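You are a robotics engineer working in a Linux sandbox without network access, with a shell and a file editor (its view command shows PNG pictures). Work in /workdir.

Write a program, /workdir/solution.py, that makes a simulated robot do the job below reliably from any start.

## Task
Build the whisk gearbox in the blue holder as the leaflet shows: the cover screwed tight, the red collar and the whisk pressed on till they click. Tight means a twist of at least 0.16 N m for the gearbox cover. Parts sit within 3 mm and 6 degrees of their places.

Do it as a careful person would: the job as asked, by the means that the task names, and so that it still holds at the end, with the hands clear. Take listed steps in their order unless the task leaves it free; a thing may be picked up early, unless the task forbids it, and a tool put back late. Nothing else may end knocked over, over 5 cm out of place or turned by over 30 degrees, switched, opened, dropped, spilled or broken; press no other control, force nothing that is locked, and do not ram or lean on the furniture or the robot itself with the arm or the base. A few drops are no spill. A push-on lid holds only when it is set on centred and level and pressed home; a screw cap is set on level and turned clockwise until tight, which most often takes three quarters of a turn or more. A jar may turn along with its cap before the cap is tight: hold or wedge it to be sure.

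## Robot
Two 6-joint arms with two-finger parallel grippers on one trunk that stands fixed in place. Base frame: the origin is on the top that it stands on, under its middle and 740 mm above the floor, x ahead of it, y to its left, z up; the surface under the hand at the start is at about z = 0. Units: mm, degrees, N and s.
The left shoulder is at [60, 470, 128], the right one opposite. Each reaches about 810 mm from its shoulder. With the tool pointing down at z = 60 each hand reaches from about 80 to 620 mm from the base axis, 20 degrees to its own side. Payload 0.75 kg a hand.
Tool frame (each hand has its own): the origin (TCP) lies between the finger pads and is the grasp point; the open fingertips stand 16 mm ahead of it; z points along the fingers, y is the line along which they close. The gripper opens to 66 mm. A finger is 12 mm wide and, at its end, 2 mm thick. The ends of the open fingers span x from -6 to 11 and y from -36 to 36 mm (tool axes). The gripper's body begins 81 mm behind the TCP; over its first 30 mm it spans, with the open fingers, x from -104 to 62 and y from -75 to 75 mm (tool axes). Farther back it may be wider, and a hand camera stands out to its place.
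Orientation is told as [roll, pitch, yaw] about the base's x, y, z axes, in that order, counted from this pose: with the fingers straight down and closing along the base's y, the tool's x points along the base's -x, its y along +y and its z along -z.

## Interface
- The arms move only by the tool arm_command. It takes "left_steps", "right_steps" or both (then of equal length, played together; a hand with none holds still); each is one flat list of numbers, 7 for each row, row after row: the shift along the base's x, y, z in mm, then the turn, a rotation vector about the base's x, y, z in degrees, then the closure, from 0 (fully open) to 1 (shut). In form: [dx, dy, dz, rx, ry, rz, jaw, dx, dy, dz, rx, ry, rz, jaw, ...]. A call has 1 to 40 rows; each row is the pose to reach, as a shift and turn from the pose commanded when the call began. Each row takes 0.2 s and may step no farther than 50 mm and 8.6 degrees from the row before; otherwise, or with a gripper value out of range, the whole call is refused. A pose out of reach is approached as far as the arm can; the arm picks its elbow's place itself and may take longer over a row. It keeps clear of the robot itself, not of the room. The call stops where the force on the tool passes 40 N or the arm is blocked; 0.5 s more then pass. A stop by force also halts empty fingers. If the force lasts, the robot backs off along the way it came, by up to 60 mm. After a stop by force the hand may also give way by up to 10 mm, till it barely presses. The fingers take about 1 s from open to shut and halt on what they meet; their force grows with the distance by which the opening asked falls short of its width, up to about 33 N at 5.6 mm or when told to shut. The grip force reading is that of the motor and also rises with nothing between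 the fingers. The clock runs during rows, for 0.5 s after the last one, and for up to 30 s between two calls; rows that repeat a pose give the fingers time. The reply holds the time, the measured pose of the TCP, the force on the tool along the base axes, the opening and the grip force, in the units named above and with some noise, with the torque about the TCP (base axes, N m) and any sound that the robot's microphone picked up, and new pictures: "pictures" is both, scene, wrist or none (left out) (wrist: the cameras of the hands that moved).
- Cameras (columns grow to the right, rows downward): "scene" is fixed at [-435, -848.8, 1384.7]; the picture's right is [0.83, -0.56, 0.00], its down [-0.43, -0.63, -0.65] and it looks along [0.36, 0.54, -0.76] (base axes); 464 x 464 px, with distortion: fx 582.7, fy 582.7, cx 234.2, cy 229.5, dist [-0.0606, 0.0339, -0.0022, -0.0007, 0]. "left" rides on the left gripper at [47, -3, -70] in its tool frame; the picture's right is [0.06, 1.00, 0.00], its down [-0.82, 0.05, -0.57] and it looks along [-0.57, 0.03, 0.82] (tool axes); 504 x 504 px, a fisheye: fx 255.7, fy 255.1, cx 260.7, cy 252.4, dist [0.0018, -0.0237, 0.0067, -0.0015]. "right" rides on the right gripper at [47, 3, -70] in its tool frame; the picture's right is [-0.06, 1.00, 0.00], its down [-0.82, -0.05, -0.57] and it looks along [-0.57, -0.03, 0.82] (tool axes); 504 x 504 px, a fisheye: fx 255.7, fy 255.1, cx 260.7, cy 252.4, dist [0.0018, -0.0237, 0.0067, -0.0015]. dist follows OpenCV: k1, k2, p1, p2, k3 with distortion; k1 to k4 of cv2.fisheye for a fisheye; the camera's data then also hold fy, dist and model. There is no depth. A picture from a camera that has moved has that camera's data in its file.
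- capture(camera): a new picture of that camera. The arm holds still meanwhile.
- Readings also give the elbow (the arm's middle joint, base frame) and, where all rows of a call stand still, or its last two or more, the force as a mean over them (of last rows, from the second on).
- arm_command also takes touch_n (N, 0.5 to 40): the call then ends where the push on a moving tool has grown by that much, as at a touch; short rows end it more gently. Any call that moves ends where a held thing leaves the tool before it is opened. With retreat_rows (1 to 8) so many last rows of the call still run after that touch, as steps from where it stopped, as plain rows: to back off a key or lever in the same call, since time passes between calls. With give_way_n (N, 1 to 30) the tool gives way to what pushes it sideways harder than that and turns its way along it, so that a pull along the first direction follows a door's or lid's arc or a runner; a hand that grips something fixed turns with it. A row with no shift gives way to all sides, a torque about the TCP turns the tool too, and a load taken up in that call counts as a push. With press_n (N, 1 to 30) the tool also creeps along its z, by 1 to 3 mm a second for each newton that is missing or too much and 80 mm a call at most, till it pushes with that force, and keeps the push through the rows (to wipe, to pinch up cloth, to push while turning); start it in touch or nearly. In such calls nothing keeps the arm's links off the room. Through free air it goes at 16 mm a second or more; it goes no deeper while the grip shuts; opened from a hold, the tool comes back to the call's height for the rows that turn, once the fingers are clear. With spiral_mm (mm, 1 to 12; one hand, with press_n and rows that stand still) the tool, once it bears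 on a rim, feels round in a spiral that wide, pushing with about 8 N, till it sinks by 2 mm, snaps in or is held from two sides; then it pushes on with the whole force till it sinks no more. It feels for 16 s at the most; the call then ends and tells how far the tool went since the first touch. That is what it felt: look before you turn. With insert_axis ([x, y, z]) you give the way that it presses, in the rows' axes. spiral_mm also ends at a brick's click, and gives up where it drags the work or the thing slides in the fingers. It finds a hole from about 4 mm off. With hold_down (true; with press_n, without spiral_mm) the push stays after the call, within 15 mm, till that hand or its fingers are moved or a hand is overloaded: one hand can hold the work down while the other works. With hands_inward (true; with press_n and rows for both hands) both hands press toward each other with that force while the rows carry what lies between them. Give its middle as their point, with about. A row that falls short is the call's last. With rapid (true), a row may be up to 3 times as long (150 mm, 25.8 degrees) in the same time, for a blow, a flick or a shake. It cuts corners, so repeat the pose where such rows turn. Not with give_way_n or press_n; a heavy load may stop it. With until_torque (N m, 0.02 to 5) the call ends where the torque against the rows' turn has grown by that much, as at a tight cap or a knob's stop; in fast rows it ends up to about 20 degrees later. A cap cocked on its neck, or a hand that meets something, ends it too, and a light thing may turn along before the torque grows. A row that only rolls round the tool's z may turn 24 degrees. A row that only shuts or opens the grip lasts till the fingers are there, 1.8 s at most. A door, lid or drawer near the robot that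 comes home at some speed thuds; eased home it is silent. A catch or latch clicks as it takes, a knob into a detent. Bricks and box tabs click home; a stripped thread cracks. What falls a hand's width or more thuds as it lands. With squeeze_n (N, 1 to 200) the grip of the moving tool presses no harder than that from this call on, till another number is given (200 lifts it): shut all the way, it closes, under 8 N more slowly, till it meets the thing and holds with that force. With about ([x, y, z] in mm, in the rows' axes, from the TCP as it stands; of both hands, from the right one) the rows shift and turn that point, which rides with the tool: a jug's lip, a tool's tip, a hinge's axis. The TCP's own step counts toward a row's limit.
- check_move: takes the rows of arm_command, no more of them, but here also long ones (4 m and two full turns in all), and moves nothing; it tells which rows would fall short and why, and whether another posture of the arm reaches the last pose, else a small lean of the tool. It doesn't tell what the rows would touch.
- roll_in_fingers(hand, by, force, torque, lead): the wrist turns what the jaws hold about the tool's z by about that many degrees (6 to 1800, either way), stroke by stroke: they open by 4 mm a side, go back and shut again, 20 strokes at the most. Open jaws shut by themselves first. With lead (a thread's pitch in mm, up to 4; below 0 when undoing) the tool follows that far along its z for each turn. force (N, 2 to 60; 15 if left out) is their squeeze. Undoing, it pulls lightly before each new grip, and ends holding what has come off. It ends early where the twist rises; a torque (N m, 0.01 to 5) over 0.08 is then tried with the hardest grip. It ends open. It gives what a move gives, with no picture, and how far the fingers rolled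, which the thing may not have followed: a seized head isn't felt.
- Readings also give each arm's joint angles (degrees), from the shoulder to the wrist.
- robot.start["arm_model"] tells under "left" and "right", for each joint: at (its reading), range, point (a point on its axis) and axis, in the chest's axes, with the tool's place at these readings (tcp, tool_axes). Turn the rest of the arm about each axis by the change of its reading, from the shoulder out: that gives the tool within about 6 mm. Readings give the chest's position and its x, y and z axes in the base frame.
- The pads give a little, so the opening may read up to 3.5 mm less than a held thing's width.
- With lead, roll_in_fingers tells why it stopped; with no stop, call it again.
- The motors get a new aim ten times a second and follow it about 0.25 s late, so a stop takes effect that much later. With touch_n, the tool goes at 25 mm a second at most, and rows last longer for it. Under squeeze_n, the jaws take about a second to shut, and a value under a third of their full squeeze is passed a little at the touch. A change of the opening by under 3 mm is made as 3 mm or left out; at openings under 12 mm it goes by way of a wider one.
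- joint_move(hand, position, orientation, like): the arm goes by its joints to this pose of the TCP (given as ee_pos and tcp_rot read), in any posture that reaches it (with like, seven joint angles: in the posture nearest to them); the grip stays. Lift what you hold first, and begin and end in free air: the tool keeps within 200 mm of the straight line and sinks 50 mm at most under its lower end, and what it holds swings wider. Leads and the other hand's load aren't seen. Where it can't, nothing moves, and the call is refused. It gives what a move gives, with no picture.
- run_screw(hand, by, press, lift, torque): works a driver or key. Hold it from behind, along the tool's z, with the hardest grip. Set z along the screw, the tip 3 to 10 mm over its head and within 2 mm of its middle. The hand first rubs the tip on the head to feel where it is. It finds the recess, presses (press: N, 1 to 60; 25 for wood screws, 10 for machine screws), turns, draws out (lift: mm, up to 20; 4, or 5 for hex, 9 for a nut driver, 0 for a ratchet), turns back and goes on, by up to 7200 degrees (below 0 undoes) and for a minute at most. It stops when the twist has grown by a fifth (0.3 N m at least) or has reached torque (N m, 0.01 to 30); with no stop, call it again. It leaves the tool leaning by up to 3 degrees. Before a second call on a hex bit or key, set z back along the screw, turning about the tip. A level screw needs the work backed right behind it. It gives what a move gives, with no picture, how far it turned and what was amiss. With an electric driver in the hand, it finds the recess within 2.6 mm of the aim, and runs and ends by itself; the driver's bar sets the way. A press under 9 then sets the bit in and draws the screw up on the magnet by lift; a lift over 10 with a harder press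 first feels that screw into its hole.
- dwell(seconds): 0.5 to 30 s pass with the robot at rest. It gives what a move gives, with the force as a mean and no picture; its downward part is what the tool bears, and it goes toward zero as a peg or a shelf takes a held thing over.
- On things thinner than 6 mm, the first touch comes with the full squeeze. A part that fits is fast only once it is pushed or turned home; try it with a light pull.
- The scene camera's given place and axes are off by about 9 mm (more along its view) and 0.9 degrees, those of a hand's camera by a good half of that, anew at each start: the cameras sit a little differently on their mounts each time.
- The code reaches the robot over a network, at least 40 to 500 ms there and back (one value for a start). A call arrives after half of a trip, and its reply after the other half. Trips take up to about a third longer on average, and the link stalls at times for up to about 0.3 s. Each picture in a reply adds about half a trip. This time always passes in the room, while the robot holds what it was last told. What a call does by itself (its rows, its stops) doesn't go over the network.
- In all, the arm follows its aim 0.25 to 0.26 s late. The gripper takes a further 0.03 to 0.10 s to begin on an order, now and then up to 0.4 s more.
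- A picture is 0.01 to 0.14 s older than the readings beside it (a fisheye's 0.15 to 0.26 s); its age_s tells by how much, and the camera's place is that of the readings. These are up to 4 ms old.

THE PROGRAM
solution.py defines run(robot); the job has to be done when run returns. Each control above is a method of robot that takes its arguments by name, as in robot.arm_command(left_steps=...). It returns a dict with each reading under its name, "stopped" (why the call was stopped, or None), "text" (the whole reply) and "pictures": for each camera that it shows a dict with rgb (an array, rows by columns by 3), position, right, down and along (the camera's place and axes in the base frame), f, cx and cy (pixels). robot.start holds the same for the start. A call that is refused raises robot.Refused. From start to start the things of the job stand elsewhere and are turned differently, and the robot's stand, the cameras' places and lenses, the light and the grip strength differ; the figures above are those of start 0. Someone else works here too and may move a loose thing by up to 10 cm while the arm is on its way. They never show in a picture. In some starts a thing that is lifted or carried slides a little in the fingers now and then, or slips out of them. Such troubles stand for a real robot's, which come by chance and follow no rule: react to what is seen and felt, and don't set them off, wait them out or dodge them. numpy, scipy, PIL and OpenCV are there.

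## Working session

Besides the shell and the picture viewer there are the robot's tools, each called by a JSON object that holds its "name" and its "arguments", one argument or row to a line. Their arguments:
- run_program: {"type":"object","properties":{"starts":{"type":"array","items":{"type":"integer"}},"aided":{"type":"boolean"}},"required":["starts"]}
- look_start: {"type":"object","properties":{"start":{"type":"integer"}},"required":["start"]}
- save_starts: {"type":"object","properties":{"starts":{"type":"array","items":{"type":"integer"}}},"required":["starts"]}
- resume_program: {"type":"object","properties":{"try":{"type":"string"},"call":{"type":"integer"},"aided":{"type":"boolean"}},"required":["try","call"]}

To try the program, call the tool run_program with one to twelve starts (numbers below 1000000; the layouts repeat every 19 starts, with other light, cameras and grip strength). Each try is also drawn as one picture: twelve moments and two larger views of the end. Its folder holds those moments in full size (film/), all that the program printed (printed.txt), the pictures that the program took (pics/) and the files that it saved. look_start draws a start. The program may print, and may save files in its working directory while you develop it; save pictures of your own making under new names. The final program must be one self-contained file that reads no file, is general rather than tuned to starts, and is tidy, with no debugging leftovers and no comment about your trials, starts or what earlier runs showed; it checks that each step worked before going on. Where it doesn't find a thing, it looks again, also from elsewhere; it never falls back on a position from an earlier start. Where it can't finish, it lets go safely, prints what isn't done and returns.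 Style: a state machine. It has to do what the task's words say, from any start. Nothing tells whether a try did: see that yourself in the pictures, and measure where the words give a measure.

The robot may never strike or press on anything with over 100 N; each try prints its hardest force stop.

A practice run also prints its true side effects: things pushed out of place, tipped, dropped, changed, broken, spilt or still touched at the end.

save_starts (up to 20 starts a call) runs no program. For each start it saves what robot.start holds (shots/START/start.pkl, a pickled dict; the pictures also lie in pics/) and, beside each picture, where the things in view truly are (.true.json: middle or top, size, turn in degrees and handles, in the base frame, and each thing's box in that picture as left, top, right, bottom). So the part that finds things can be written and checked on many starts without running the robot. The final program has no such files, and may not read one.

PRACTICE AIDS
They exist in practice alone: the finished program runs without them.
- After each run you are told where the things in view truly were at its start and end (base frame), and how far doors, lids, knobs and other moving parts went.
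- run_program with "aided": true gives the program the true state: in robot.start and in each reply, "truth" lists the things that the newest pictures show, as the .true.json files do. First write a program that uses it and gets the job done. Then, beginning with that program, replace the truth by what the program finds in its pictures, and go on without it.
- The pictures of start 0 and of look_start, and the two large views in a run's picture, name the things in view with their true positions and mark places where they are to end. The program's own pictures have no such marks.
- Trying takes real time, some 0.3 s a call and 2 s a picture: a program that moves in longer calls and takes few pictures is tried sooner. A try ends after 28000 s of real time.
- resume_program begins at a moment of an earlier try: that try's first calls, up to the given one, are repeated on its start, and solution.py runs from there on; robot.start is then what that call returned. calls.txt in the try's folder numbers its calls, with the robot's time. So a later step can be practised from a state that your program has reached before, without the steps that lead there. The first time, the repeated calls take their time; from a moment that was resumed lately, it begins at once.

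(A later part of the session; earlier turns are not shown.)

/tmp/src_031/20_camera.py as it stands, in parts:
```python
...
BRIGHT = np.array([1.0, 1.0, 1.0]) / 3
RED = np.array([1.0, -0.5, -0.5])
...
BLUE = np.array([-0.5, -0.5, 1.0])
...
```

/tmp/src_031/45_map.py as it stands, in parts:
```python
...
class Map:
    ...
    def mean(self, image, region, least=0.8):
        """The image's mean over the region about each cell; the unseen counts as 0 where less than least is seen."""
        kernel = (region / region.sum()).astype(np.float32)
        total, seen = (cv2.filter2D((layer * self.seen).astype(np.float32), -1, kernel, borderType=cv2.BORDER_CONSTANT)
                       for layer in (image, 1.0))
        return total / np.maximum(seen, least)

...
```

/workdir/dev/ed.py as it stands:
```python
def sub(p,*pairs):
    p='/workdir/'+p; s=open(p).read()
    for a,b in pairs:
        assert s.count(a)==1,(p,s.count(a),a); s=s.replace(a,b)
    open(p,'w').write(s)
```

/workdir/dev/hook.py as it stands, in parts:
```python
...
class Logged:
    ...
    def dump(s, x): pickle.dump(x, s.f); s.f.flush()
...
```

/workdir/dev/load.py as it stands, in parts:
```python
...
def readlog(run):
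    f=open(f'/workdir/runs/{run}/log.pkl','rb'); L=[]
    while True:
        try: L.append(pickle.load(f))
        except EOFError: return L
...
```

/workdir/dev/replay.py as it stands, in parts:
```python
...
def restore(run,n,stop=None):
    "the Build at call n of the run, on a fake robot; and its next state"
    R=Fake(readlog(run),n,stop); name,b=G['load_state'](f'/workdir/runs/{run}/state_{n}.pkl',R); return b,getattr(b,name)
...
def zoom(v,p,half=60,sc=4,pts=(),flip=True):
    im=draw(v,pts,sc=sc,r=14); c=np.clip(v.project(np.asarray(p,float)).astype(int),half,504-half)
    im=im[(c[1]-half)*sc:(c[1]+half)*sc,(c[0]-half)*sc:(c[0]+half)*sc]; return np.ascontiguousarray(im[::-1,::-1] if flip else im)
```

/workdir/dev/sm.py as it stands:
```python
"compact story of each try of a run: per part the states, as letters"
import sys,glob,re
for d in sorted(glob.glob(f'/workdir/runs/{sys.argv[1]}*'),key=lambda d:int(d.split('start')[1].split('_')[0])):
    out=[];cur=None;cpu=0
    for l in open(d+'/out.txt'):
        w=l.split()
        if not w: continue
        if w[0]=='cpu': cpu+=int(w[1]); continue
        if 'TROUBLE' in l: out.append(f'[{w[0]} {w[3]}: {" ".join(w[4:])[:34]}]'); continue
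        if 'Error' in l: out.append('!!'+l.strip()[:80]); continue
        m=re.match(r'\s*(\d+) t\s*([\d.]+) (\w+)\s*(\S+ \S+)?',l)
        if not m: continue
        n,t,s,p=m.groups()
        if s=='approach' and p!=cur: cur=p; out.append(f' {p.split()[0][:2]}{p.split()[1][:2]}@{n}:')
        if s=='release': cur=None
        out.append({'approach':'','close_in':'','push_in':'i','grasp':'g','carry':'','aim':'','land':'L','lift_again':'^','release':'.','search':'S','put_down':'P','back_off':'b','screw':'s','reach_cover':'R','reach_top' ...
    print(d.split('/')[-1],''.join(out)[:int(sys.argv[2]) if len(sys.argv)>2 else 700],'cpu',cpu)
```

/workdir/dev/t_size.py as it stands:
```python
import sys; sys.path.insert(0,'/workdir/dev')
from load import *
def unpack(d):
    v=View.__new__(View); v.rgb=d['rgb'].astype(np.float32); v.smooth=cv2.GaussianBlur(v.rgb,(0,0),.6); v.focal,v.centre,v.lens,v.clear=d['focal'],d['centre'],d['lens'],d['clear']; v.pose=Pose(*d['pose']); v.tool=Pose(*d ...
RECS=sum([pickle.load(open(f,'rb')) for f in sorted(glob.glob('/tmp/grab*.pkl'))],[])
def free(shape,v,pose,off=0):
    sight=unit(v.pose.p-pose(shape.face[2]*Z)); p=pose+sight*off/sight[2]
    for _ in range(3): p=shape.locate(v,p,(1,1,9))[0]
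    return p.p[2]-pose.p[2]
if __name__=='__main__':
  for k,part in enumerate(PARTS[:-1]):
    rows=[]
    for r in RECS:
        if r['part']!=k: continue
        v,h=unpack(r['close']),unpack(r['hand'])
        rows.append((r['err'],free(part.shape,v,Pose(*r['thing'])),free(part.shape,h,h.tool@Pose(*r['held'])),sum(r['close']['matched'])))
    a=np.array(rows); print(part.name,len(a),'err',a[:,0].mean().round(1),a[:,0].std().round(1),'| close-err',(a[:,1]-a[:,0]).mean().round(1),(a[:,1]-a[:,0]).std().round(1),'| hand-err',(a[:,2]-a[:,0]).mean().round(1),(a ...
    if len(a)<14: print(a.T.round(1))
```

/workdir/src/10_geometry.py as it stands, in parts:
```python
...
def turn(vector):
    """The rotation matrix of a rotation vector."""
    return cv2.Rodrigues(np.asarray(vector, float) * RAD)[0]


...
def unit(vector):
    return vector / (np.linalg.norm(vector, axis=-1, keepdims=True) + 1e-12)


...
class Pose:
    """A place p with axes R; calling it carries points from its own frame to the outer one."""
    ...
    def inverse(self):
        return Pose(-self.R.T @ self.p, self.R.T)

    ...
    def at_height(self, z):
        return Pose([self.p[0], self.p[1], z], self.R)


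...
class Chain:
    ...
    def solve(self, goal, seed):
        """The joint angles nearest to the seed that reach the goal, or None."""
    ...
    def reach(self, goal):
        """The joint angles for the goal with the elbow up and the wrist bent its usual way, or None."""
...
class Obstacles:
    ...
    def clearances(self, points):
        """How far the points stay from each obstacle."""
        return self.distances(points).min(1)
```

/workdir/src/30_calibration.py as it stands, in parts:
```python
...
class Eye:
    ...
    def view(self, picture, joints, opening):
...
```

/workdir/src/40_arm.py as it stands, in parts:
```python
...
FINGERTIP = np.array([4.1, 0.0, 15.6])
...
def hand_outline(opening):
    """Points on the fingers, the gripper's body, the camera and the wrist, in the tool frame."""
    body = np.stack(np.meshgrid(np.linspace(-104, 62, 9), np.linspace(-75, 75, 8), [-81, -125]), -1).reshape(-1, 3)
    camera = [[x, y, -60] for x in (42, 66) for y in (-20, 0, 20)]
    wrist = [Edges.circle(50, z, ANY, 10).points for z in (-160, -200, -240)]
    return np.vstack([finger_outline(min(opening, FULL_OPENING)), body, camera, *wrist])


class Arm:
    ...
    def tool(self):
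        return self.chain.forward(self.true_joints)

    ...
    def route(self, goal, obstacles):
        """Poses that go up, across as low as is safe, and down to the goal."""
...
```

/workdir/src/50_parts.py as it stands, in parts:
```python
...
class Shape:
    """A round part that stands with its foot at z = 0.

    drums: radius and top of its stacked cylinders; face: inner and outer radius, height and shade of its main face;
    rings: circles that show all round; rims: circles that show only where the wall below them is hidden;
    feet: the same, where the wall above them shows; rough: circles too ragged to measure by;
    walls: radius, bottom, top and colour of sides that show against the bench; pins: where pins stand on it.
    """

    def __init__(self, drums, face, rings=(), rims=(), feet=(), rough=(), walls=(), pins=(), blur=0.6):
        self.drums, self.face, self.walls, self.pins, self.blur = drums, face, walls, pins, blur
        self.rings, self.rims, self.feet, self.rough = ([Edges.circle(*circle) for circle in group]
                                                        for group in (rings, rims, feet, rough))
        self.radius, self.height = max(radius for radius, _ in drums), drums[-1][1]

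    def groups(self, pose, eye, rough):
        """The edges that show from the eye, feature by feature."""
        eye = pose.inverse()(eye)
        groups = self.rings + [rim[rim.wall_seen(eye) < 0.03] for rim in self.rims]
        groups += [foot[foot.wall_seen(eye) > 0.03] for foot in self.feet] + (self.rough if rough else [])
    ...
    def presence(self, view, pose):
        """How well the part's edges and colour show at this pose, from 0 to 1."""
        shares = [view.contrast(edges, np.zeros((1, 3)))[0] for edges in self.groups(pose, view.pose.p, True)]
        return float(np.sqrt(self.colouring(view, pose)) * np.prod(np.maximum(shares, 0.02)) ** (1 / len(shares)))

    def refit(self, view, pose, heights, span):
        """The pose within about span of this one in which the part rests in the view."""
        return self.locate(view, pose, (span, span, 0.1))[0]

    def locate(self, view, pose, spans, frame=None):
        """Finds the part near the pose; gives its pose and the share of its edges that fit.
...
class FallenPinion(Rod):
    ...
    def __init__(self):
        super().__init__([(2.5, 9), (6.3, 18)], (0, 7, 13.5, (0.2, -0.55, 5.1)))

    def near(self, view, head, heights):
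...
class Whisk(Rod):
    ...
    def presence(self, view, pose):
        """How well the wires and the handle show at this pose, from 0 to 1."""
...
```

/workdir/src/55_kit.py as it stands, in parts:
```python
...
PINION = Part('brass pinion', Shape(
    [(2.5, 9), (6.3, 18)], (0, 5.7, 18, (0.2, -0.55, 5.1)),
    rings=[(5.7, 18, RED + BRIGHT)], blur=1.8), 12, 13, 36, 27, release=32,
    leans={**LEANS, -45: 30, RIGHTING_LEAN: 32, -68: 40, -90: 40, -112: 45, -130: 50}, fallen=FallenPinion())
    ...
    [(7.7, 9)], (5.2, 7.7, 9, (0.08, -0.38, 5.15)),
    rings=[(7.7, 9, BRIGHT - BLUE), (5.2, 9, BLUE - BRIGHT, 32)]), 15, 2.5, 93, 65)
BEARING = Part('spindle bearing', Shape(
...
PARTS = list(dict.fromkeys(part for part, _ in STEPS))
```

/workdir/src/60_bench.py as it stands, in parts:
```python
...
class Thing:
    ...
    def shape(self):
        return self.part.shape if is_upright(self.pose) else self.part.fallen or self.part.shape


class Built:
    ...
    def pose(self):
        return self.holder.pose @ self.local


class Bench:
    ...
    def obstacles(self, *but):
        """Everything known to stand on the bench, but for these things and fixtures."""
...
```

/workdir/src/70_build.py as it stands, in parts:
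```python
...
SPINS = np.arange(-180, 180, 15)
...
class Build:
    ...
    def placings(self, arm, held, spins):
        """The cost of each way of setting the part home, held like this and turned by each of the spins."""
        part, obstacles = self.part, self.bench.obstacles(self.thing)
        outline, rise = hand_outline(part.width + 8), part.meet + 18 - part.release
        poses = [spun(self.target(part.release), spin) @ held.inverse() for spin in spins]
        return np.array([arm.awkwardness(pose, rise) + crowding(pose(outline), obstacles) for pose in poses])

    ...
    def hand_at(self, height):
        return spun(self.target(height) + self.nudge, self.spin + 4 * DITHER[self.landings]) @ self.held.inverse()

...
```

```bash
cd /workdir/dev; time python t_size.py; python sm.py 032 400
```

```text
brass pinion 11 err 1.0 2.8 | close-err 4.9 1.7 | hand-err 5.2 1.6
[[  2.5   8.4  -0.7  -2.4  -2.1  -0.4   1.5   1.3   2.8  -0.4   0.2]
 [  5.8  11.5   7.8   2.1   4.9   6.1   6.1   5.6   7.4   2.5   4.4]
 [  5.9  12.8   5.    6.5   4.6   5.8   4.9   4.9   8.6   4.1   4.3]
 [  0.    0.    0.  100.    0.    0.    0.   58.    0.   83.    0. ]]
white planet gear 30 err 0.7 0.5 | close-err -4.4 2.3 | hand-err -1.9 1.6
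yellow bell gear 11 err -0.6 1.4 | close-err 0.7 1.3 | hand-err 0.4 0.4
[[  0.2   1.    0.1  -0.2  -0.4  -0.8  -1.1  -4.6  -0.1  -0.1  -0.5]
 [  0.1   0.3   0.3  -0.2  -0.    0.1   0.3  -0.1   0.3  -0.1   0.2]
 [  0.    0.9   0.1   0.   -0.2   0.   -0.1  -3.6   0.4   0.2   0.1]
 [ 64.   89.   40.   29.   28.   68.   24.  114.    0.   82.   69. ]]
pin deck 10 err -0.9 1.2 | close-err 2.0 1.4 | hand-err 1.2 0.5
[[-0.6 -0.2 -0.5 -0.3 -1.  -0.6 -0.4 -4.4 -0.6 -0.6]
 [ 0.7  1.   1.4  0.8 -0.1  1.1  1.3  1.5  1.7  1.3]
 [ 0.7  1.   1.   0.6 -0.   0.5  0.2 -2.1  0.9  0.1]
 [91.  86.  45.  43.  29.  57.  46.  86.  79.  53. ]]
black planet gear 29 err 0.3 0.5 | close-err 2.1 1.0 | hand-err -0.8 1.6
spindle gear 9 err -0.2 0.5 | close-err 0.2 1.0 | hand-err 0.5 0.5
[[-0.1  0.4 -0.3  0.5 -0.3 -0.2 -1.1 -0.7  0.2]
 [-1.   0.1  0.2 -0.2  0.7 -0.6  0.7  0.7 -0.5]
 [ 0.3 -0.1  0.3  1.2  0.1  0.2 -0.1  0.3  0.1]
 [20.  85.  28.  18.  28.  59.  58.  36.  59. ]]
brass bush 9 err 0.4 0.7 | close-err 1.4 0.9 | hand-err 0.5 3.3
[[ 0.5  0.9  0.1 -1.1  1.5  0.5  0.4  0.7  0.3]
 [ 1.4  1.6  1.5  2.4  2.9  3.   0.7  1.9  1.4]
 [-7.3  1.2  1.9  0.6  3.6  5.1  1.1 -0.1  2.2]
 [14.  14.  15.  34.  14.  16.  40.  35.  17. ]]
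spindle bearing 8 err 0.8 0.5 | close-err -1.4 0.5 | hand-err -0.9 0.5
[[ 1.2  0.  -0.1  0.8  1.6  1.3  0.8  0.9]
 [-0.6 -0.5 -1.4 -0.3 -0.8 -0.4  0.  -0.5]
 [-0.  -0.  -0.4 -0.   0.1 -0.1 -0.  -0.2]
 [18.  19.  18.  22.  20.  18.  15.  20. ]]
gearbox cover 8 err -0.2 2.3 | close-err 0.1 2.3 | hand-err 0.5 2.6
[[ 0.7  0.4  0.7  0.7  0.2  1.2  0.8 -6.2]
 [-0.3  0.1 -0.3 -0.1  0.1  0.1 -0.6 -0. ]
 [ 2.1 -0.5  0.  -2.   0.2  2.2  0.3  0.4]
 [62.  22.  28.  26.  23.  26.  66.  20. ]]
nose collar 7 err -0.1 0.6 | close-err 1.4 1.0 | hand-err 1.4 0.3
[[-0.3 -0.7  1.3  0.2 -0.7 -0.3 -0.4]
 [ 0.9  0.8  0.4  3.   0.9  1.6  1.5]
 [ 0.8  1.3  2.6  1.3  0.3  1.5  1. ]
 [14.  17.  21.  15.  21.  21.  40. ]]
032_start2  brpi@22:gL. whpl@37:gL. whpl@51:gL. whpl@65:gL. yebe@86:gL. pide@101:gL. blpl@120:bgL. blpl@136:gL. blpl@151:SgL. spge@175:gL. brbu@192:gL^L^L. spbe@223:gL. geco@239:gL.Rssssssss noco@301:gL.Tp wiwh@327:gL^L^L^Li.TpF cpu 48
032_start4  wiwh@22:gP brpi@35:[43 grasp: something is in the way of the han]bSg[60 put_down: the brass pinion had to be set dow]bgL. whpl@78:gL. whpl@92:gL. whpl@107:gL. yebe@124:bSgL. pide@144:gL. blpl@162:gL. blpl@176:gL. blpl@195:bS[204 approach: no hand can take the black planet ]bSbS[216 approach: no hand can take the black planet ]bSbSbS[236 approach: no hand can take the black planet ]bSbS[248 approa cpu 55
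032_start6  brpi@24:gL. whpl@42:gL. whpl@58:gL. whpl@72:gL. yebe@92:gL^[100 aim: the yellow bell gear has tilted in]bPgL. pide@124:gL^L. blpl@146:gL. blpl@162:gL. blpl@177:gL. spge@194:gL. brbu@211:gL. spbe@227:gL. geco@247:gL.Rsssssss noco@304:gL.Tp wiwh@327:gLi.[369 reach_top: an arm finds no way home]b[396 reach_top: an arm finds no way home]b[419 reach_top: an arm finds no way home]b[450 reach_top: no ar cpu 128
032_start7  brpi@24:gL. whpl@37:bgL. whpl@54:gL. whpl@65:SgL. yebe@85:gL. pide@99:gL. blpl@117:gL. blpl@133:gL^L. blpl@154:gL. spge@172:g^L. brbu@200:gL. spbe@216:gL. geco@235:gL.Rsssssss noco@297:gL.Tp wiwh@323:gLi.TpF cpu 47
032_start8  brpi@22:gL. whpl@35:gL. whpl@51:gL. whpl@66:gL^^L. yebe@90:gL. pide@104:gL. blpl@118:gL. blpl@136:gL. blpl@153:g^^L. spge@179:gL. brbu@196:g^L. spbe@214:gL. geco@231:gL^L^L^L^L[257 lift_again: the gearbox cover does not go on]bPbSbSbSbSbSbSb[352 search: the gearbox cover is nowhere to be]bSb[397 search: the gearbox cover is nowhere to be]bSbSbSbSbSbSb[473 search: the gearbox cover is nowhere to b cpu 417
032_start10  brpi@24:bSbbSbbSbbSbbSbbSbbSbbSbbSbbSbbSbbSbbSbbSbbSbbSbbSbbSbbSbbSbbSbbSbbSbbSbbSbbSbbSbbSbbSbbSbbSbbSbbSbbSbbSbbSbbSbbSbbSbbSbbSbbSbbSbbSbbS[455 grasp: the fingers shut to 0 mm on the br]bSbbSbbSbbSbbSbbSbbSbbSbbSbbSbbSbbSbbSbbSbbSbbSbbSbbSbbSbbSbbSbbSbbSbbSbbSbbSbbSbbSbbSbbSbbSbbSbbSbbSbbSbbSbbSbbSbbSbbSbbSbbSbbSbbS[870 grasp: the fingers shut to 0 mm on the br]bSbbSbbSbbSbbSbbSbbSbbSbbSbbSbbS cpu 155
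032_start11  wiwh@24:gP brpi@42:gL. whpl@59:gL. whpl@73:gL. whpl@87:gL. yebe@104:gL. pide@119:bSgL. blpl@143:gL. blpl@157:gL. blpl@172:gL. spge@191:gL. brbu@210:gL^[222 aim: the brass bush has tilted in the f]bPbS[244 approach: no hand can take the brass bush]bSbS[264 approach: no hand can take the brass bush]bSb[320 search: the brass bush is nowhere to be se]bS[323 approach: no hand can take the brass bush]b cpu 350
032_start12  brpi@24:gL[35 release: the brass pinion is not in its pla]bS[55 grasp: the fingers shut to 0 mm on the br]bS[71 approach: no hand can take the brass pinion]bSbS[93 grasp: something is in the way of the han]bSbSbS[126 grasp: the fingers shut to 0 mm on the br]bS[132 approach: no hand can take the brass pinion]bSbS[173 approach: no hand can take the brass pinion]bS[185 grasp: the fingers shut to 0  cpu 145
032_start13  brpi@24:g^L. whpl@40:gL. whpl@55:gL. whpl@69:gL. yebe@86:gL. pide@101:gL. blpl@118:gL. blpl@135:bgL. blpl@150:Sg^L^L. spge@175:gL. brbu@190:gL^L. spbe@207:gL. geco@228:gL.Rsssssss noco@284:gL.Tp[303 approach: no hand can take the wire whisk]b wiwh@304:S[306 approach: no hand can take the wire whisk]bS[311 approach: no hand can take the wire whisk]bSgLi.T[342 press: the wire whisk is not in its pl cpu 86
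032_start14  brpi@30:b[32 approach: no hand can take the brass pinion]bSgL. whpl@49:gL. whpl@64:gL^L^L. whpl@91:gL. yebe@109:gL. pide@127:gL. blpl@146:gL. blpl@160:gL. blpl@178:gL. spge@198:bSgL. brbu@219:gL. spbe@234:gL. geco@251:gL.Rsssssss noco@306:gL.Tp wiwh@333:gL^L^L^L^L[359 lift_again: the wire whisk does not go on]bPgLi.TpF cpu 60
032_start15  brpi@22:g[25 carry: no arm can get there]bP[42 grasp: the fingers shut to 0 mm on the br]bS[51 grasp: the fingers shut to 0 mm on the br]bSgL. whpl@78:[81 grasp: the fingers shut to 0 mm on the wh]bbgL. whpl@106:SgL^L. whpl@134:gL. yebe@153:gL. pide@169:gL. blpl@188:gL. blpl@203:gL. blpl@218:gL. spge@234:gL. brbu@251:gL. spbe@269:gL. geco@291:gL.Rsssssss noco@351:gL.Tp noco@378:S wiwh@386:gL^L^L^ cpu 121
032_start17  brpi@24:gL. whpl@38:gL. whpl@55:gL^L. whpl@76:gL. yebe@90:gL. pide@107:gL. blpl@126:gL. blpl@143:gL. blpl@159:gL. spge@178:gL. brbu@193:gL. spbe@208:gL. geco@225:gL.Rssssssssss noco@296:gL.Tp wiwh@316:gLi.TpF cpu 44
real	0m8.272s
user	0m6.383s
sys	0m1.623s
```

```bash
cd /workdir/dev; python - <<'E'
from ed import sub
sub('src/50_parts.py',
("""    walls: radius, bottom, top and colour of sides that show against the bench; pins: where pins stand on it.
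    \"\"\"

    def __init__(self, drums, face, rings=(), rims=(), feet=(), rough=(), walls=(), pins=(), blur=0.6):
        self.drums, self.face, self.walls, self.pins, self.blur = drums, face, walls, pins, blur
""","""    walls: radius, bottom, top and colour of sides that show against the bench; pins: where pins stand on it;
    gauge: how far its height may be corrected by the size it has in one view.
    \"\"\"

    def __init__(self, drums, face, rings=(), rims=(), feet=(), rough=(), walls=(), pins=(), blur=0.6, gauge=0.1):
        self.drums, self.face, self.walls, self.pins, self.blur, self.gauge = drums, face, walls, pins, blur, gauge
"""),
("return self.locate(view, pose, (span, span, 0.1))[0]","return self.locate(view, pose, (span, span, self.gauge))[0]"))
sub('src/55_kit.py',
("rings=[(5.7, 18, RED + BRIGHT)], blur=1.8), 12","rings=[(6.03, 18, RED + BRIGHT)], blur=1.8, gauge=0.6), 12"),
("rings=[(7.7, 9, BRIGHT - BLUE), (5.2, 9, BLUE - BRIGHT, 32)]","rings=[(7.7, 9, -BLUE), (5.2, 9, BLUE, 32)]"))
E
cat > t_slide.py <<'E'
from t_size import *
import sys
for k,part in enumerate(PARTS[:-1]):
    rows=[]
    for r in RECS:
        if r['part']!=k: continue
        g,h=unpack(r['grasp']),unpack(r['hand']); shape=part.shape
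        held=Pose(*r['guess']); axis=unit(held.R[:,2]*[1,0,1]); axes=np.array([np.cross(Y,axis),Y,axis]).T
        frame=Pose(FINGERTIP,axes); h0=Pose(held.p*[1,0,1],axes)
        p1,f1=shape.locate(g,g.tool@h0,(4,.2,shape.gauge),g.tool@frame); h1=g.tool.inverse()@p1; h1=Pose(h1.p*[1,0,1],axes)
        p2,f2=shape.locate(h,h.tool@h1,(1,.2,shape.gauge),h.tool@frame); h2=h.tool.inverse()@p2
        p3,f3=shape.locate(h,h.tool@(h1+-5*axis),(3,.2,.1),h.tool@Pose(FINGERTIP,axes@turn(-90*Y))); h3=h.tool.inverse()@p3
        true=(Pose(*r['held']).p-h1.p)@axis+r['err']
        rows.append(((h1.p-h0.p)@axes[:,0],f1,(h2.p-h1.p)@axes[:,0],(h2.p-h1.p)@axis,f2,(h3.p-h1.p)@axis,f3,true,shape.presence(h,p2),shape.presence(h,p3)))
        a=rows[-1]
        if abs(a[0])>.9 or abs(a[2])>.8 or (a[5]<-1.5 and f3>f2-.15) or abs(true)>2 or k==0: print('  ',r['run'],r['n'],'grasp %.1f f%.2f | lat %.1f ax %.1f f%.2f | slid %.1f f%.2f | true %.1f | pres %.2f %.2f'%a)
    a=np.array(rows); print(part.name,len(a),a.mean(0).round(2),a.std(0).round(2))
E
python t_slide.py
```

```text
   032_start11 43 grasp 0.2 f0.65 | lat -0.1 ax 0.1 f0.79 | slid 0.5 f0.79 | true 1.8 | pres 0.62 0.62
   032_start12 25 grasp 0.1 f0.24 | lat 0.2 ax 0.4 f0.29 | slid -2.3 f0.21 | true 8.1 | pres 0.60 0.53
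   032_start13 25 grasp -0.5 f1.00 | lat 0.1 ax -0.0 f1.00 | slid -0.4 f1.00 | true -0.8 | pres 0.69 0.69
   032_start14 38 grasp -0.2 f1.00 | lat 0.2 ax 0.6 f1.00 | slid 0.4 f1.00 | true -2.3 | pres 0.60 0.63
   032_start15 60 grasp 0.8 f0.83 | lat 0.2 ax 0.1 f0.83 | slid -0.4 f0.94 | true -2.2 | pres 0.69 0.69
   032_start17 25 grasp 0.1 f1.00 | lat -0.1 ax 0.1 f1.00 | slid 0.4 f1.00 | true -0.8 | pres 0.56 0.56
   032_start2 23 grasp 0.0 f1.00 | lat -0.2 ax -0.1 f0.89 | slid 0.4 f0.95 | true 1.1 | pres 0.69 0.69
   032_start4 64 grasp -0.5 f1.00 | lat -0.3 ax -0.4 f0.94 | slid 0.5 f0.83 | true 0.0 | pres 0.71 0.71
   032_start6 25 grasp -0.0 f0.85 | lat 0.2 ax 0.6 f0.90 | slid 0.1 f0.80 | true 2.0 | pres 0.76 0.76
   032_start7 25 grasp -0.5 f0.70 | lat -0.2 ax -0.0 f1.00 | slid 0.7 f1.00 | true 0.3 | pres 0.76 0.76
   032_start8 23 grasp -0.2 f0.91 | lat -0.1 ax 0.2 f0.87 | slid 0.5 f0.83 | true 0.2 | pres 0.90 0.90
brass pinion 11 [-0.05  0.83 -0.03  0.14  0.87  0.03  0.85  0.68  0.69  0.69] [0.36 0.22 0.19 0.28 0.19 0.8  0.22 2.71 0.09 0.1 ]
white planet gear 30 [ 0.2   0.99  0.03 -0.    0.99 -1.76  0.84  0.73  0.46  0.44] [0.29 0.03 0.04 0.01 0.04 3.28 0.27 0.58 0.19 0.21]
   032_start13 87 grasp 1.8 f0.93 | lat 0.3 ax 0.0 f0.87 | slid 0.5 f0.93 | true 1.3 | pres 0.88 0.88
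   032_start6 93 grasp 0.2 f1.00 | lat -0.0 ax -0.0 f0.07 | slid -4.1 f1.00 | true -4.8 | pres 0.08 0.92
yellow bell gear 11 [ 0.2   0.99  0.08  0.03  0.88 -0.21  0.98 -0.45  0.82  0.9 ] [0.56 0.02 0.15 0.09 0.26 1.26 0.02 1.53 0.24 0.02]
   032_start6 125 grasp -0.2 f0.84 | lat 1.1 ax 0.0 f0.12 | slid -4.3 f0.51 | true -5.0 | pres 0.06 0.53
pin deck 10 [ 0.1   0.68  0.4   0.07  0.52 -3.93  0.35 -0.66  0.57  0.33] [0.21 0.11 0.31 0.12 0.16 3.2  0.2  1.56 0.19 0.25]
   032_start11 158 grasp -0.3 f1.00 | lat 0.0 ax 0.0 f0.64 | slid -5.3 f0.55 | true 0.4 | pres 0.39 0.16
   032_start2 137 grasp -0.0 f1.00 | lat 0.2 ax -0.0 f0.55 | slid -5.4 f0.72 | true 0.1 | pres 0.42 0.18
   032_start7 134 grasp -0.0 f1.00 | lat -1.2 ax 0.0 f0.65 | slid -1.3 f0.50 | true -1.0 | pres 0.57 0.56
black planet gear 29 [ 0.01  0.95  0.06 -0.    0.78 -0.48  0.74  0.28  0.46  0.43] [0.24 0.09 0.29 0.02 0.15 1.48 0.2  0.46 0.15 0.18]
   032_start15 235 grasp 0.3 f0.69 | lat 0.0 ax -0.0 f0.50 | slid -2.1 f0.36 | true 0.5 | pres 0.86 0.13
spindle gear 9 [ 0.21  0.66 -0.03  0.04  0.66 -0.99  0.53 -0.05  0.83  0.72] [0.32 0.1  0.2  0.05 0.11 0.45 0.07 0.47 0.06 0.23]
brass bush 9 [-0.05  0.85 -0.1   0.04  0.71  0.12  0.73  0.57  0.34  0.35] [0.22 0.1  0.23 0.02 0.16 0.97 0.22 0.71 0.08 0.06]
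spindle bearing 8 [ 0.17  0.95  0.01 -0.03  0.87 -0.82  0.78  0.66  0.39  0.33] [0.24 0.04 0.03 0.03 0.09 2.01 0.24 0.63 0.24 0.26]
   032_start17 226 grasp -0.5 f0.40 | lat -0.3 ax -0.2 f0.43 | slid -1.6 f0.68 | true -0.2 | pres 0.50 0.54
   032_start7 236 grasp -0.1 f0.42 | lat 0.0 ax 0.1 f0.49 | slid -2.6 f0.46 | true 0.9 | pres 0.58 0.39
   032_start8 232 grasp 0.1 f0.48 | lat 0.7 ax 0.1 f0.23 | slid -3.6 f0.45 | true -5.7 | pres 0.45 0.64
gearbox cover 8 [ 0.01  0.43  0.    0.    0.42 -2.34  0.38 -0.23  0.54  0.48] [0.27 0.07 0.31 0.08 0.09 1.14 0.16 2.12 0.06 0.1 ]
   032_start15 352 grasp 2.8 f0.45 | lat -0.8 ax 0.0 f0.55 | slid -0.9 f0.55 | true 1.6 | pres 0.37 0.34
nose collar 7 [ 0.51  0.76 -0.18  0.05  0.69 -0.15  0.73  0.32  0.41  0.38] [0.97 0.14 0.32 0.01 0.19 0.66 0.2  0.61 0.19 0.21]
```

```bash
cd /workdir/dev; python - <<'E'
from ed import sub
sub('src/50_parts.py',
("    gauge: how far its height may be corrected by the size it has in one view.\n","    gauge: how much its size in one view is to be trusted for its distance, from 0 to 1.\n"),
("blur=0.6, gauge=0.1):","blur=0.6, gauge=0.0):"),
("""        return self.locate(view, pose, (span, span, self.gauge))[0]
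""","""        return self.locate(view, pose, (span, span, 0.1))[0]

    def gauged(self, view, pose):
        \"\"\"The pose moved towards the distance at which the part has the size that it shows.\"\"\"
        sized = pose
        for _ in range(3 * (self.gauge > 0)):
            sized = self.locate(view, sized, (1, 1, 3))[0]
        return pose + self.gauge * np.clip(sized.p - pose.p, -10, 10)
"""),
("""        super().__init__([(2.5, 9), (6.3, 18)], (0, 7, 13.5, (0.2, -0.55, 5.1)))
""","""        super().__init__([(2.5, 9), (6.3, 18)], (0, 7, 13.5, (0.2, -0.55, 5.1)))
"""))
sub('src/55_kit.py',("gauge=0.6","gauge=0.4"))
E
cat > t_g.py <<'E'
from t_size import *
s=PINION.shape
for r in RECS:
    if r['part']: continue
    v,g,h=(unpack(r[k]) for k in('close','grasp','hand'))
    p=Pose(*r['thing']); a=(s.gauged(v,p).p-p.p)[2]/.4
    p=g.tool@Pose(*r['before']); b=(s.gauged(g,p).p-p.p)[2]/.4
    p=h.tool@Pose(*r['held']); c=(s.gauged(h,p).p-p.p)[2]/.4
    print(r['run'],np.array([r['err'],a,b,c]).round(1))
E
python t_g.py; sed -n 1,12p ../runs/032_start10/out.txt; grep -n "blpl\|black" ../runs/032_start4/out.txt | sed -n 14,24p; sed -n 1,14p ../runs/032_start15/out.txt
```

```text
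032_start11 [2.5 0.8 3.  1.6]
032_start12 [8.4 6.5 8.7 8.6]
032_start13 [-0.7  2.7  0.7 -0.1]
032_start14 [-2.4 -3.5 -1.   1.7]
032_start15 [-2.1  0.5  1.   0.7]
032_start17 [-0.4  0.4  1.7  0.6]
032_start2 [1.5 0.9 1.6 0.3]
032_start4 [ 1.3  0.   1.5 -0.1]
032_start6 [2.8 1.6 3.9 3.5]
032_start7 [-0.4 -2.9 -3.9 -0.6]
032_start8 [ 0.2 -0.3  0.4  0.3]
  20 t  62.3 survey     [('nose co', [373, 211, 4]), ('white p', [249, 195, 4]), ('white p', [240, 257, 4]), ('white p', [230, 321, 4]), ('brass p', [447, 162, 0]), ('yellow ', [243, -198, 4]), ('black p', [311, 202, 4]), ('gearbox', [348, -287, 4]), ('black p', [291, 330, 4]), ('black p', [301, 266, 4]), ('brass b', [353, 340, 4]), ('spindle', [363, 276, 4]), ('pin dec', [254, -298, 4]), ('spindle', [337, -188, 4]), ('wire wh', [353, 50, 27])]
     cpu 48
  24 t  88.2 approach   brass pinion l op 30.0 F[-0.5 -0.5  3.4] lean38 at[446.6 162.    0. ] TRUE[461, 227, 6] z-2 tilt90 yaw171 presence0.02 
  25 t  89.9 back_off   brass pinion l op 30.0 F[ 0.4 -0.4  2.9] TRUE[461, 227, 6] z-2 tilt90 yaw171  
  25 t  89.9 approach   brass pinion l op 30.0 F[ 0.4 -0.4  2.9] lean38 at[446.6 162.    0. ] TRUE[461, 227, 6] z-2 tilt90 yaw171  
  27 t  93.8 search     [('nose co', [373, 211, 4]), ('white p', [249, 195, 4]), ('white p', [240, 257, 4]), ('white p', [230, 321, 4]), ('yellow ', [243, -198, 4]), ('black p', [311, 202, 4]), ('gearbox', [348, -287, 4]), ('black p', [291, 330, 4]), ('black p', [301, 266, 4]), ('brass b', [353, 340, 4]), ('spindle', [363, 276, 4]), ('pin dec', [254, -298, 4]), ('spindle', [337, -188, 4]), ('wire wh', [353, 50, 27]), ('brass p', [454, 234, 0])]
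  29 t 105.9 approach   brass pinion l op 30.0 F[1.8 0.7 3.4] lean37 at[460.1 235.2  -0. ] TRUE[461, 227, 6] z-2 tilt90 yaw171 presence0.62 
  30 t 107.9 close_in   brass pinion l op 30.0 F[0.4 0.9 2.1] lean37 at[456.8 220.5   6.3] lying75 TRUE[461, 227, 6] z-2 tilt90 yaw171 presence0.61 
  32 t 111.5 back_off   brass pinion l op 30.0 F[ 0.7  0.  -5.7] TRUE[461, 227, 6] z-2 tilt90 yaw171  
  35 t 124.1 approach   brass pinion l op 30.0 F[-1.   0.4  2.8] lean51 at[456.8 220.5   6.3] lying75 TRUE[461, 227, 6] z-2 tilt90 yaw171 presence0.01 
  37 t 127.5 back_off   brass pinion l op 30.0 F[ 1.6 -0.6 -5. ] TRUE[461, 227, 6] z-2 tilt90 yaw171  
  37 t 127.5 approach   brass pinion l op 30.0 F[ 1.6 -0.6 -5. ] lean51 at[456.8 220.5   6.3] lying75 TRUE[461, 227, 6] z-2 tilt90 yaw171  
74: 183 t 454.6 carry      black planet l op 11.7 F[ 1.  -2.6  3.3] lean25 miss[ 0.2 -0.1 16.4] held[ 6.5  0.  19.9] tilt0.9 TRUE[144, 21, 84] z80 tilt1 yaw44  
75: 187 t 460.0 aim        black planet l op 11.7 F[  5.1 -15.   -0.7] miss[-0.  -0.1  0.4] held[ 6.6 -0.  19.3] tilt0.2 TRUE[144, 21, 67] z63 tilt2 yaw44 pin [-0.   0.4  0.1]fit0.59 
76: 189 t 464.0 land       black planet l op 11.7 F[ 0.8 -0.6 10.9] miss[ -0.4  -0.1 -10.3] held[ 6.6 -0.  19.3] tilt0.1 TRUE[144, 21, 57] z52 tilt0 yaw45  
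77: 192 t 469.2 release    black planet l op 21.8 F[-4.7 12.9 -2.3] TRUE[163, 10, 57] z53 tilt0 yaw-91 blac[-0.4  0.6  0. ]fit0.56 showing0.66 
78: 195 t 482.5 approach   black planet l op 30.8 F[ 0.3 -0.3  3.8] lean24 at[267.1 290.8   4. ] TRUE[263, 294, 9] z4 tilt0 yaw-98 presence0.35 
79: 196 t 484.7 close_in   black planet l op 30.8 F[-0.4 -2.   4.3] lean24 at[267.1 290.8   4. ] TRUE[263, 294, 9] z4 tilt0 yaw-98 presence0.07 
80: 198 t 488.0 back_off   black planet l op 30.8 F[ 1.3 -0.1 -5.8] TRUE[263, 294, 9] z4 tilt0 yaw-98  
81: 198 t 488.0 approach   black planet l op 30.8 F[ 1.3 -0.1 -5.8] lean23 at[267.1 290.8   4. ] TRUE[263, 294, 9] z4 tilt0 yaw-98  
82: 204 t 502.3 search     [('gearbox', [237, -326, 4]), ('nose co', [304, 150, 4]), ('spindle', [255, -228, 4]), ('brass b', [323, 279, 4]), ('spindle', [314, 215, 4]), ('wire wh', [320, -99, 5]), ('black p', [-83, -35, 0])]
84:204 TROUBLE in approach no hand can take the black planet gear
85: 205 t 507.7 back_off   black planet l op 65.7 F[-1.4  2.4 -0.7] TRUE[263, 294, 9] z4 tilt0 yaw-98  
  20 t  63.9 survey     [('yellow ', [221, -240, 4]), ('gearbox', [302, -351, 4]), ('black p', [196, 144, 4]), ('brass p', [139, -40, 0]), ('black p', [173, 274, 4]), ('black p', [185, 210, 4]), ('nose co', [257, 156, 4]), ('spindle', [246, 220, 4]), ('white p', [124, 199, 4]), ('pin dec', [208, -339, 4]), ('brass b', [234, 284, 4]), ('spindle', [315, -254, 4])]
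     cpu 47
  22 t  84.8 approach   brass pinion r op 30.0 F[0.6 2.2 3.7] lean24 at[139.8 -38.6   0.1] TRUE[143, -38, 9] z0 tilt0 yaw72 presence0.91 
  23 t  86.8 close_in   brass pinion r op 30.0 F[1.8 1.5 2.9] lean24 at[140.3 -38.4   0.1] TRUE[143, -38, 9] z0 tilt0 yaw72 presence0.83 
  25 t  90.3 grasp      brass pinion r op 10.0 F[2.1 2.1 5. ] lean24 held[ 9.  -0.1 26.4] TRUE[143, -39, 9] z0 tilt2 yaw75  
25 TROUBLE in carry no arm can get there
  26 t  91.7 back_off   brass pinion r op 10.0 F[2.2 2.2 5.4] TRUE[143, -39, 9] z0 tilt2 yaw75  
  32 t 108.0 put_down   brass pinion r op 25.9 F[ 6.2  9.3 -2.1] lean24 at[390.   0.   0.] TRUE[394, -2, 9] z0 tilt0 yaw-45  
  36 t 119.6 approach   brass pinion l op 30.0 F[-7.3  6.7  1.9] lean37 at[388.3  -2.2   0. ] TRUE[394, -2, 9] z0 tilt0 yaw-45 presence0.68 
  37 t 121.7 close_in   brass pinion l op 30.0 F[-6.8  6.3  2.1] lean38 at[388.2  -3.    0. ] TRUE[394, -2, 9] z0 tilt0 yaw-45 presence0.65 
42 TROUBLE in grasp the fingers shut to 0 mm on the brass pinion
  44 t 131.5 back_off   brass pinion l op  0.0 F[ 8.1 -6.5 -4.4] TRUE[394, -2, 9] z0 tilt0 yaw-45  
  44 t 131.5 approach   brass pinion l op  0.0 F[ 8.1 -6.5 -4.4] lean38 at[388.2  -3.    0. ] TRUE[394, -2, 9] z0 tilt0 yaw-45  
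  46 t 138.9 search     [('yellow ', [221, -240, 4]), ('gearbox', [302, -351, 4]), ('black p', [196, 144, 4]), ('black p', [173, 274, 4]), ('black p', [185, 210, 4]), ('nose co', [257, 156, 4]), ('spindle', [246, 220, 4]), ('white p', [124, 199, 4]), ('pin dec', [208, -339, 4]), ('brass b', [234, 284, 4]), ('spindle', [315, -254, 4]), ('brass p', [390, -3, 0]), ('white p', [232, 15, 6])]
```

```bash
cd /workdir/dev; cat > /tmp/t.py <<'E'
import sys; sys.path.insert(0,'/workdir/dev')
from replay import *
b,s=restore('032_start15',25); print(s.__name__, b.arm.tool.p, b.arm.true_joints, b.held.p, b.arm.chain.limits.T)
c=b.placings(b.arm,b.held,SPINS); print(c)
b.landings=0;b.nudge=np.zeros(3)
ob=b.bench.obstacles()
for i in np.argsort(c)[:4]:
    b.spin=SPINS[i]; g=b.hand_at(54); print(c[i],g.p,b.arm.chain.reach(g), b.arm.route(g,ob) is not None)
    for h in (40,70,100,130,160,200):
        up=b.arm.tool.at_height(h); outline=np.vstack([hand_outline(10),b.arm.load]); r=ob.clearances(up(outline)); print(h,b.arm.chain.solve(up,b.arm.true_joints),r.min(),r.argmin())
E
python /tmp/t.py
```

```text
carry [142.4 -39.4  27.8] [  69.2   29.9   89.7   23.6   71.4 -120.4] [ 9.  -0.1 26.4] [[-175. -104.    2. -175. -105. -175.]
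 [ 175.   70.  178.  175.  126.  175.]]
[inf inf inf inf inf inf inf inf inf inf inf inf inf inf inf inf inf inf inf inf inf inf inf inf]
inf [199.3 -40.8  81.7] [  62.8   29.3   79.5   21.5   83.3 -122.1] True
40 [  69.2   28.8   89.    23.4   73.1 -119.6] 9.6568985 10
70 [  69.2   26.3   86.9   22.9   77.3 -117.7] 22.233616 10
100 [  69.2   24.2   84.2   22.6   81.7 -115.9] 36.23362 13
130 [  69.2   22.6   80.9   22.4   86.3 -113.9] 56.23362 15
160 [  69.2   21.5   76.8   22.3   91.1 -112. ] 63.04281 2
200 [  69.2   20.8   70.2   22.5   97.8 -109.2] 63.04281 2
inf [199.2 -40.1  81.7] [  64.2   32.9   73.3   18.    90.1 -133.4] True
40 [  69.2   28.8   89.    23.4   73.1 -119.6] 9.6568985 10
70 [  69.2   26.3   86.9   22.9   77.3 -117.7] 22.233616 10
100 [  69.2   24.2   84.2   22.6   81.7 -115.9] 36.23362 13
130 [  69.2   22.6   80.9   22.4   86.3 -113.9] 56.23362 15
160 [  69.2   21.5   76.8   22.3   91.1 -112. ] 63.04281 2
200 [  69.2   20.8   70.2   22.5   97.8 -109.2] 63.04281 2
inf [199.  -39.5  81.7] [  66.    36.    67.8   14.    95.9 -145. ] True
40 [  69.2   28.8   89.    23.4   73.1 -119.6] 9.6568985 10
70 [  69.2   26.3   86.9   22.9   77.3 -117.7] 22.233616 10
100 [  69.2   24.2   84.2   22.6   81.7 -115.9] 36.23362 13
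130 [  69.2   22.6   80.9   22.4   86.3 -113.9] 56.23362 15
160 [  69.2   21.5   76.8   22.3   91.1 -112. ] 63.04281 2
200 [  69.2   20.8   70.2   22.5   97.8 -109.2] 63.04281 2
inf [198.6 -39.   81.7] [  68.1   38.5   63.5    9.4  100.4 -157.1] True
40 [  69.2   28.8   89.    23.4   73.1 -119.6] 9.6568985 10
70 [  69.2   26.3   86.9   22.9   77.3 -117.7] 22.233616 10
100 [  69.2   24.2   84.2   22.6   81.7 -115.9] 36.23362 13
130 [  69.2   22.6   80.9   22.4   86.3 -113.9] 56.23362 15
160 [  69.2   21.5   76.8   22.3   91.1 -112. ] 63.04281 2
200 [  69.2   20.8   70.2   22.5   97.8 -109.2] 63.04281 2
```

```bash
cd /workdir/dev; cat > /tmp/t.py <<'E'
import sys; sys.path.insert(0,'/workdir/dev')
from replay import *
ims=[]; out=[]
for run,n in (('032_start2',366),('032_start7',338),('032_start13',337),('032_start14',383),('032_start17',331)):
    L=readlog(run)
    ns=sorted(int(f.split('_')[-1][:-4]) for f in glob.glob(f'/workdir/runs/{run}/state_*.pkl'))
    m=[k for k in ns if k>=n][0]
    b,s=restore(run,m); 
    if s.__name__!='press': m=[k for k in ns if k>m][0]; b,s=restore(run,m)
    r=L[m][2]; a=b.arm; v=a.eye.view(r['pictures'][a.side],a.joints,a.opening)
    t=[t for t in r['truth'] if t['name']=='wire whisk'][0]
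    w=b.bench.built[-1].pose
    print(run,m,s.__name__,t['centre'],t['tilt'],t.get('top'),w.p,np.degrees(np.arccos(-v.tool.R[2,2])))
    ims.append(zoom(v,w(120*Z),110,2,[w(139*Z),w(55*Z),w(0*Z)]))
    out.append((dict(rgb=v.rgb.astype(np.float16),focal=v.focal,centre=v.centre,lens=v.lens,clear=v.clear,pose=(v.pose.p,v.pose.R),tool=(v.tool.p,v.tool.R)),(w.p,w.R),t))
pickle.dump(out,open('/tmp/crown.pkl','wb'))
ims.append(ims[0]*0)
cv2.imwrite('/workdir/v/a.png',np.vstack([np.hstack(ims[:3]),np.hstack(ims[3:])])[...,::-1])
print(t)
E
python /tmp/t.py
```

```text
032_start2 366 press [250.0, 10.0, 156.0] 0 None [251.2   8.3  87. ] 11.600931238240562
032_start7 338 press [248.0, 7.0, 157.0] 2 None [245.5  10.6  87. ] 11.439687823880371
032_start13 337 press [248.0, 12.0, 157.0] 2 None [252.2  10.9  87. ] 12.195069028700972
032_start14 383 press [200.0, -38.0, 157.0] 1 None [196.8 -41.3  87. ] 0.4716084451053106
032_start17 331 press [149.0, 107.0, 156.0] 2 None [148.1 107.1  87. ] 11.656512681408412
{'name': 'wire whisk', 'centre': [149.0, 107.0, 156.0], 'size': [43.0, 43.0, 139.0], 'yaw': 44.0, 'tilt': 2, 'foot_top_z': [85.0, 227.0]}
```

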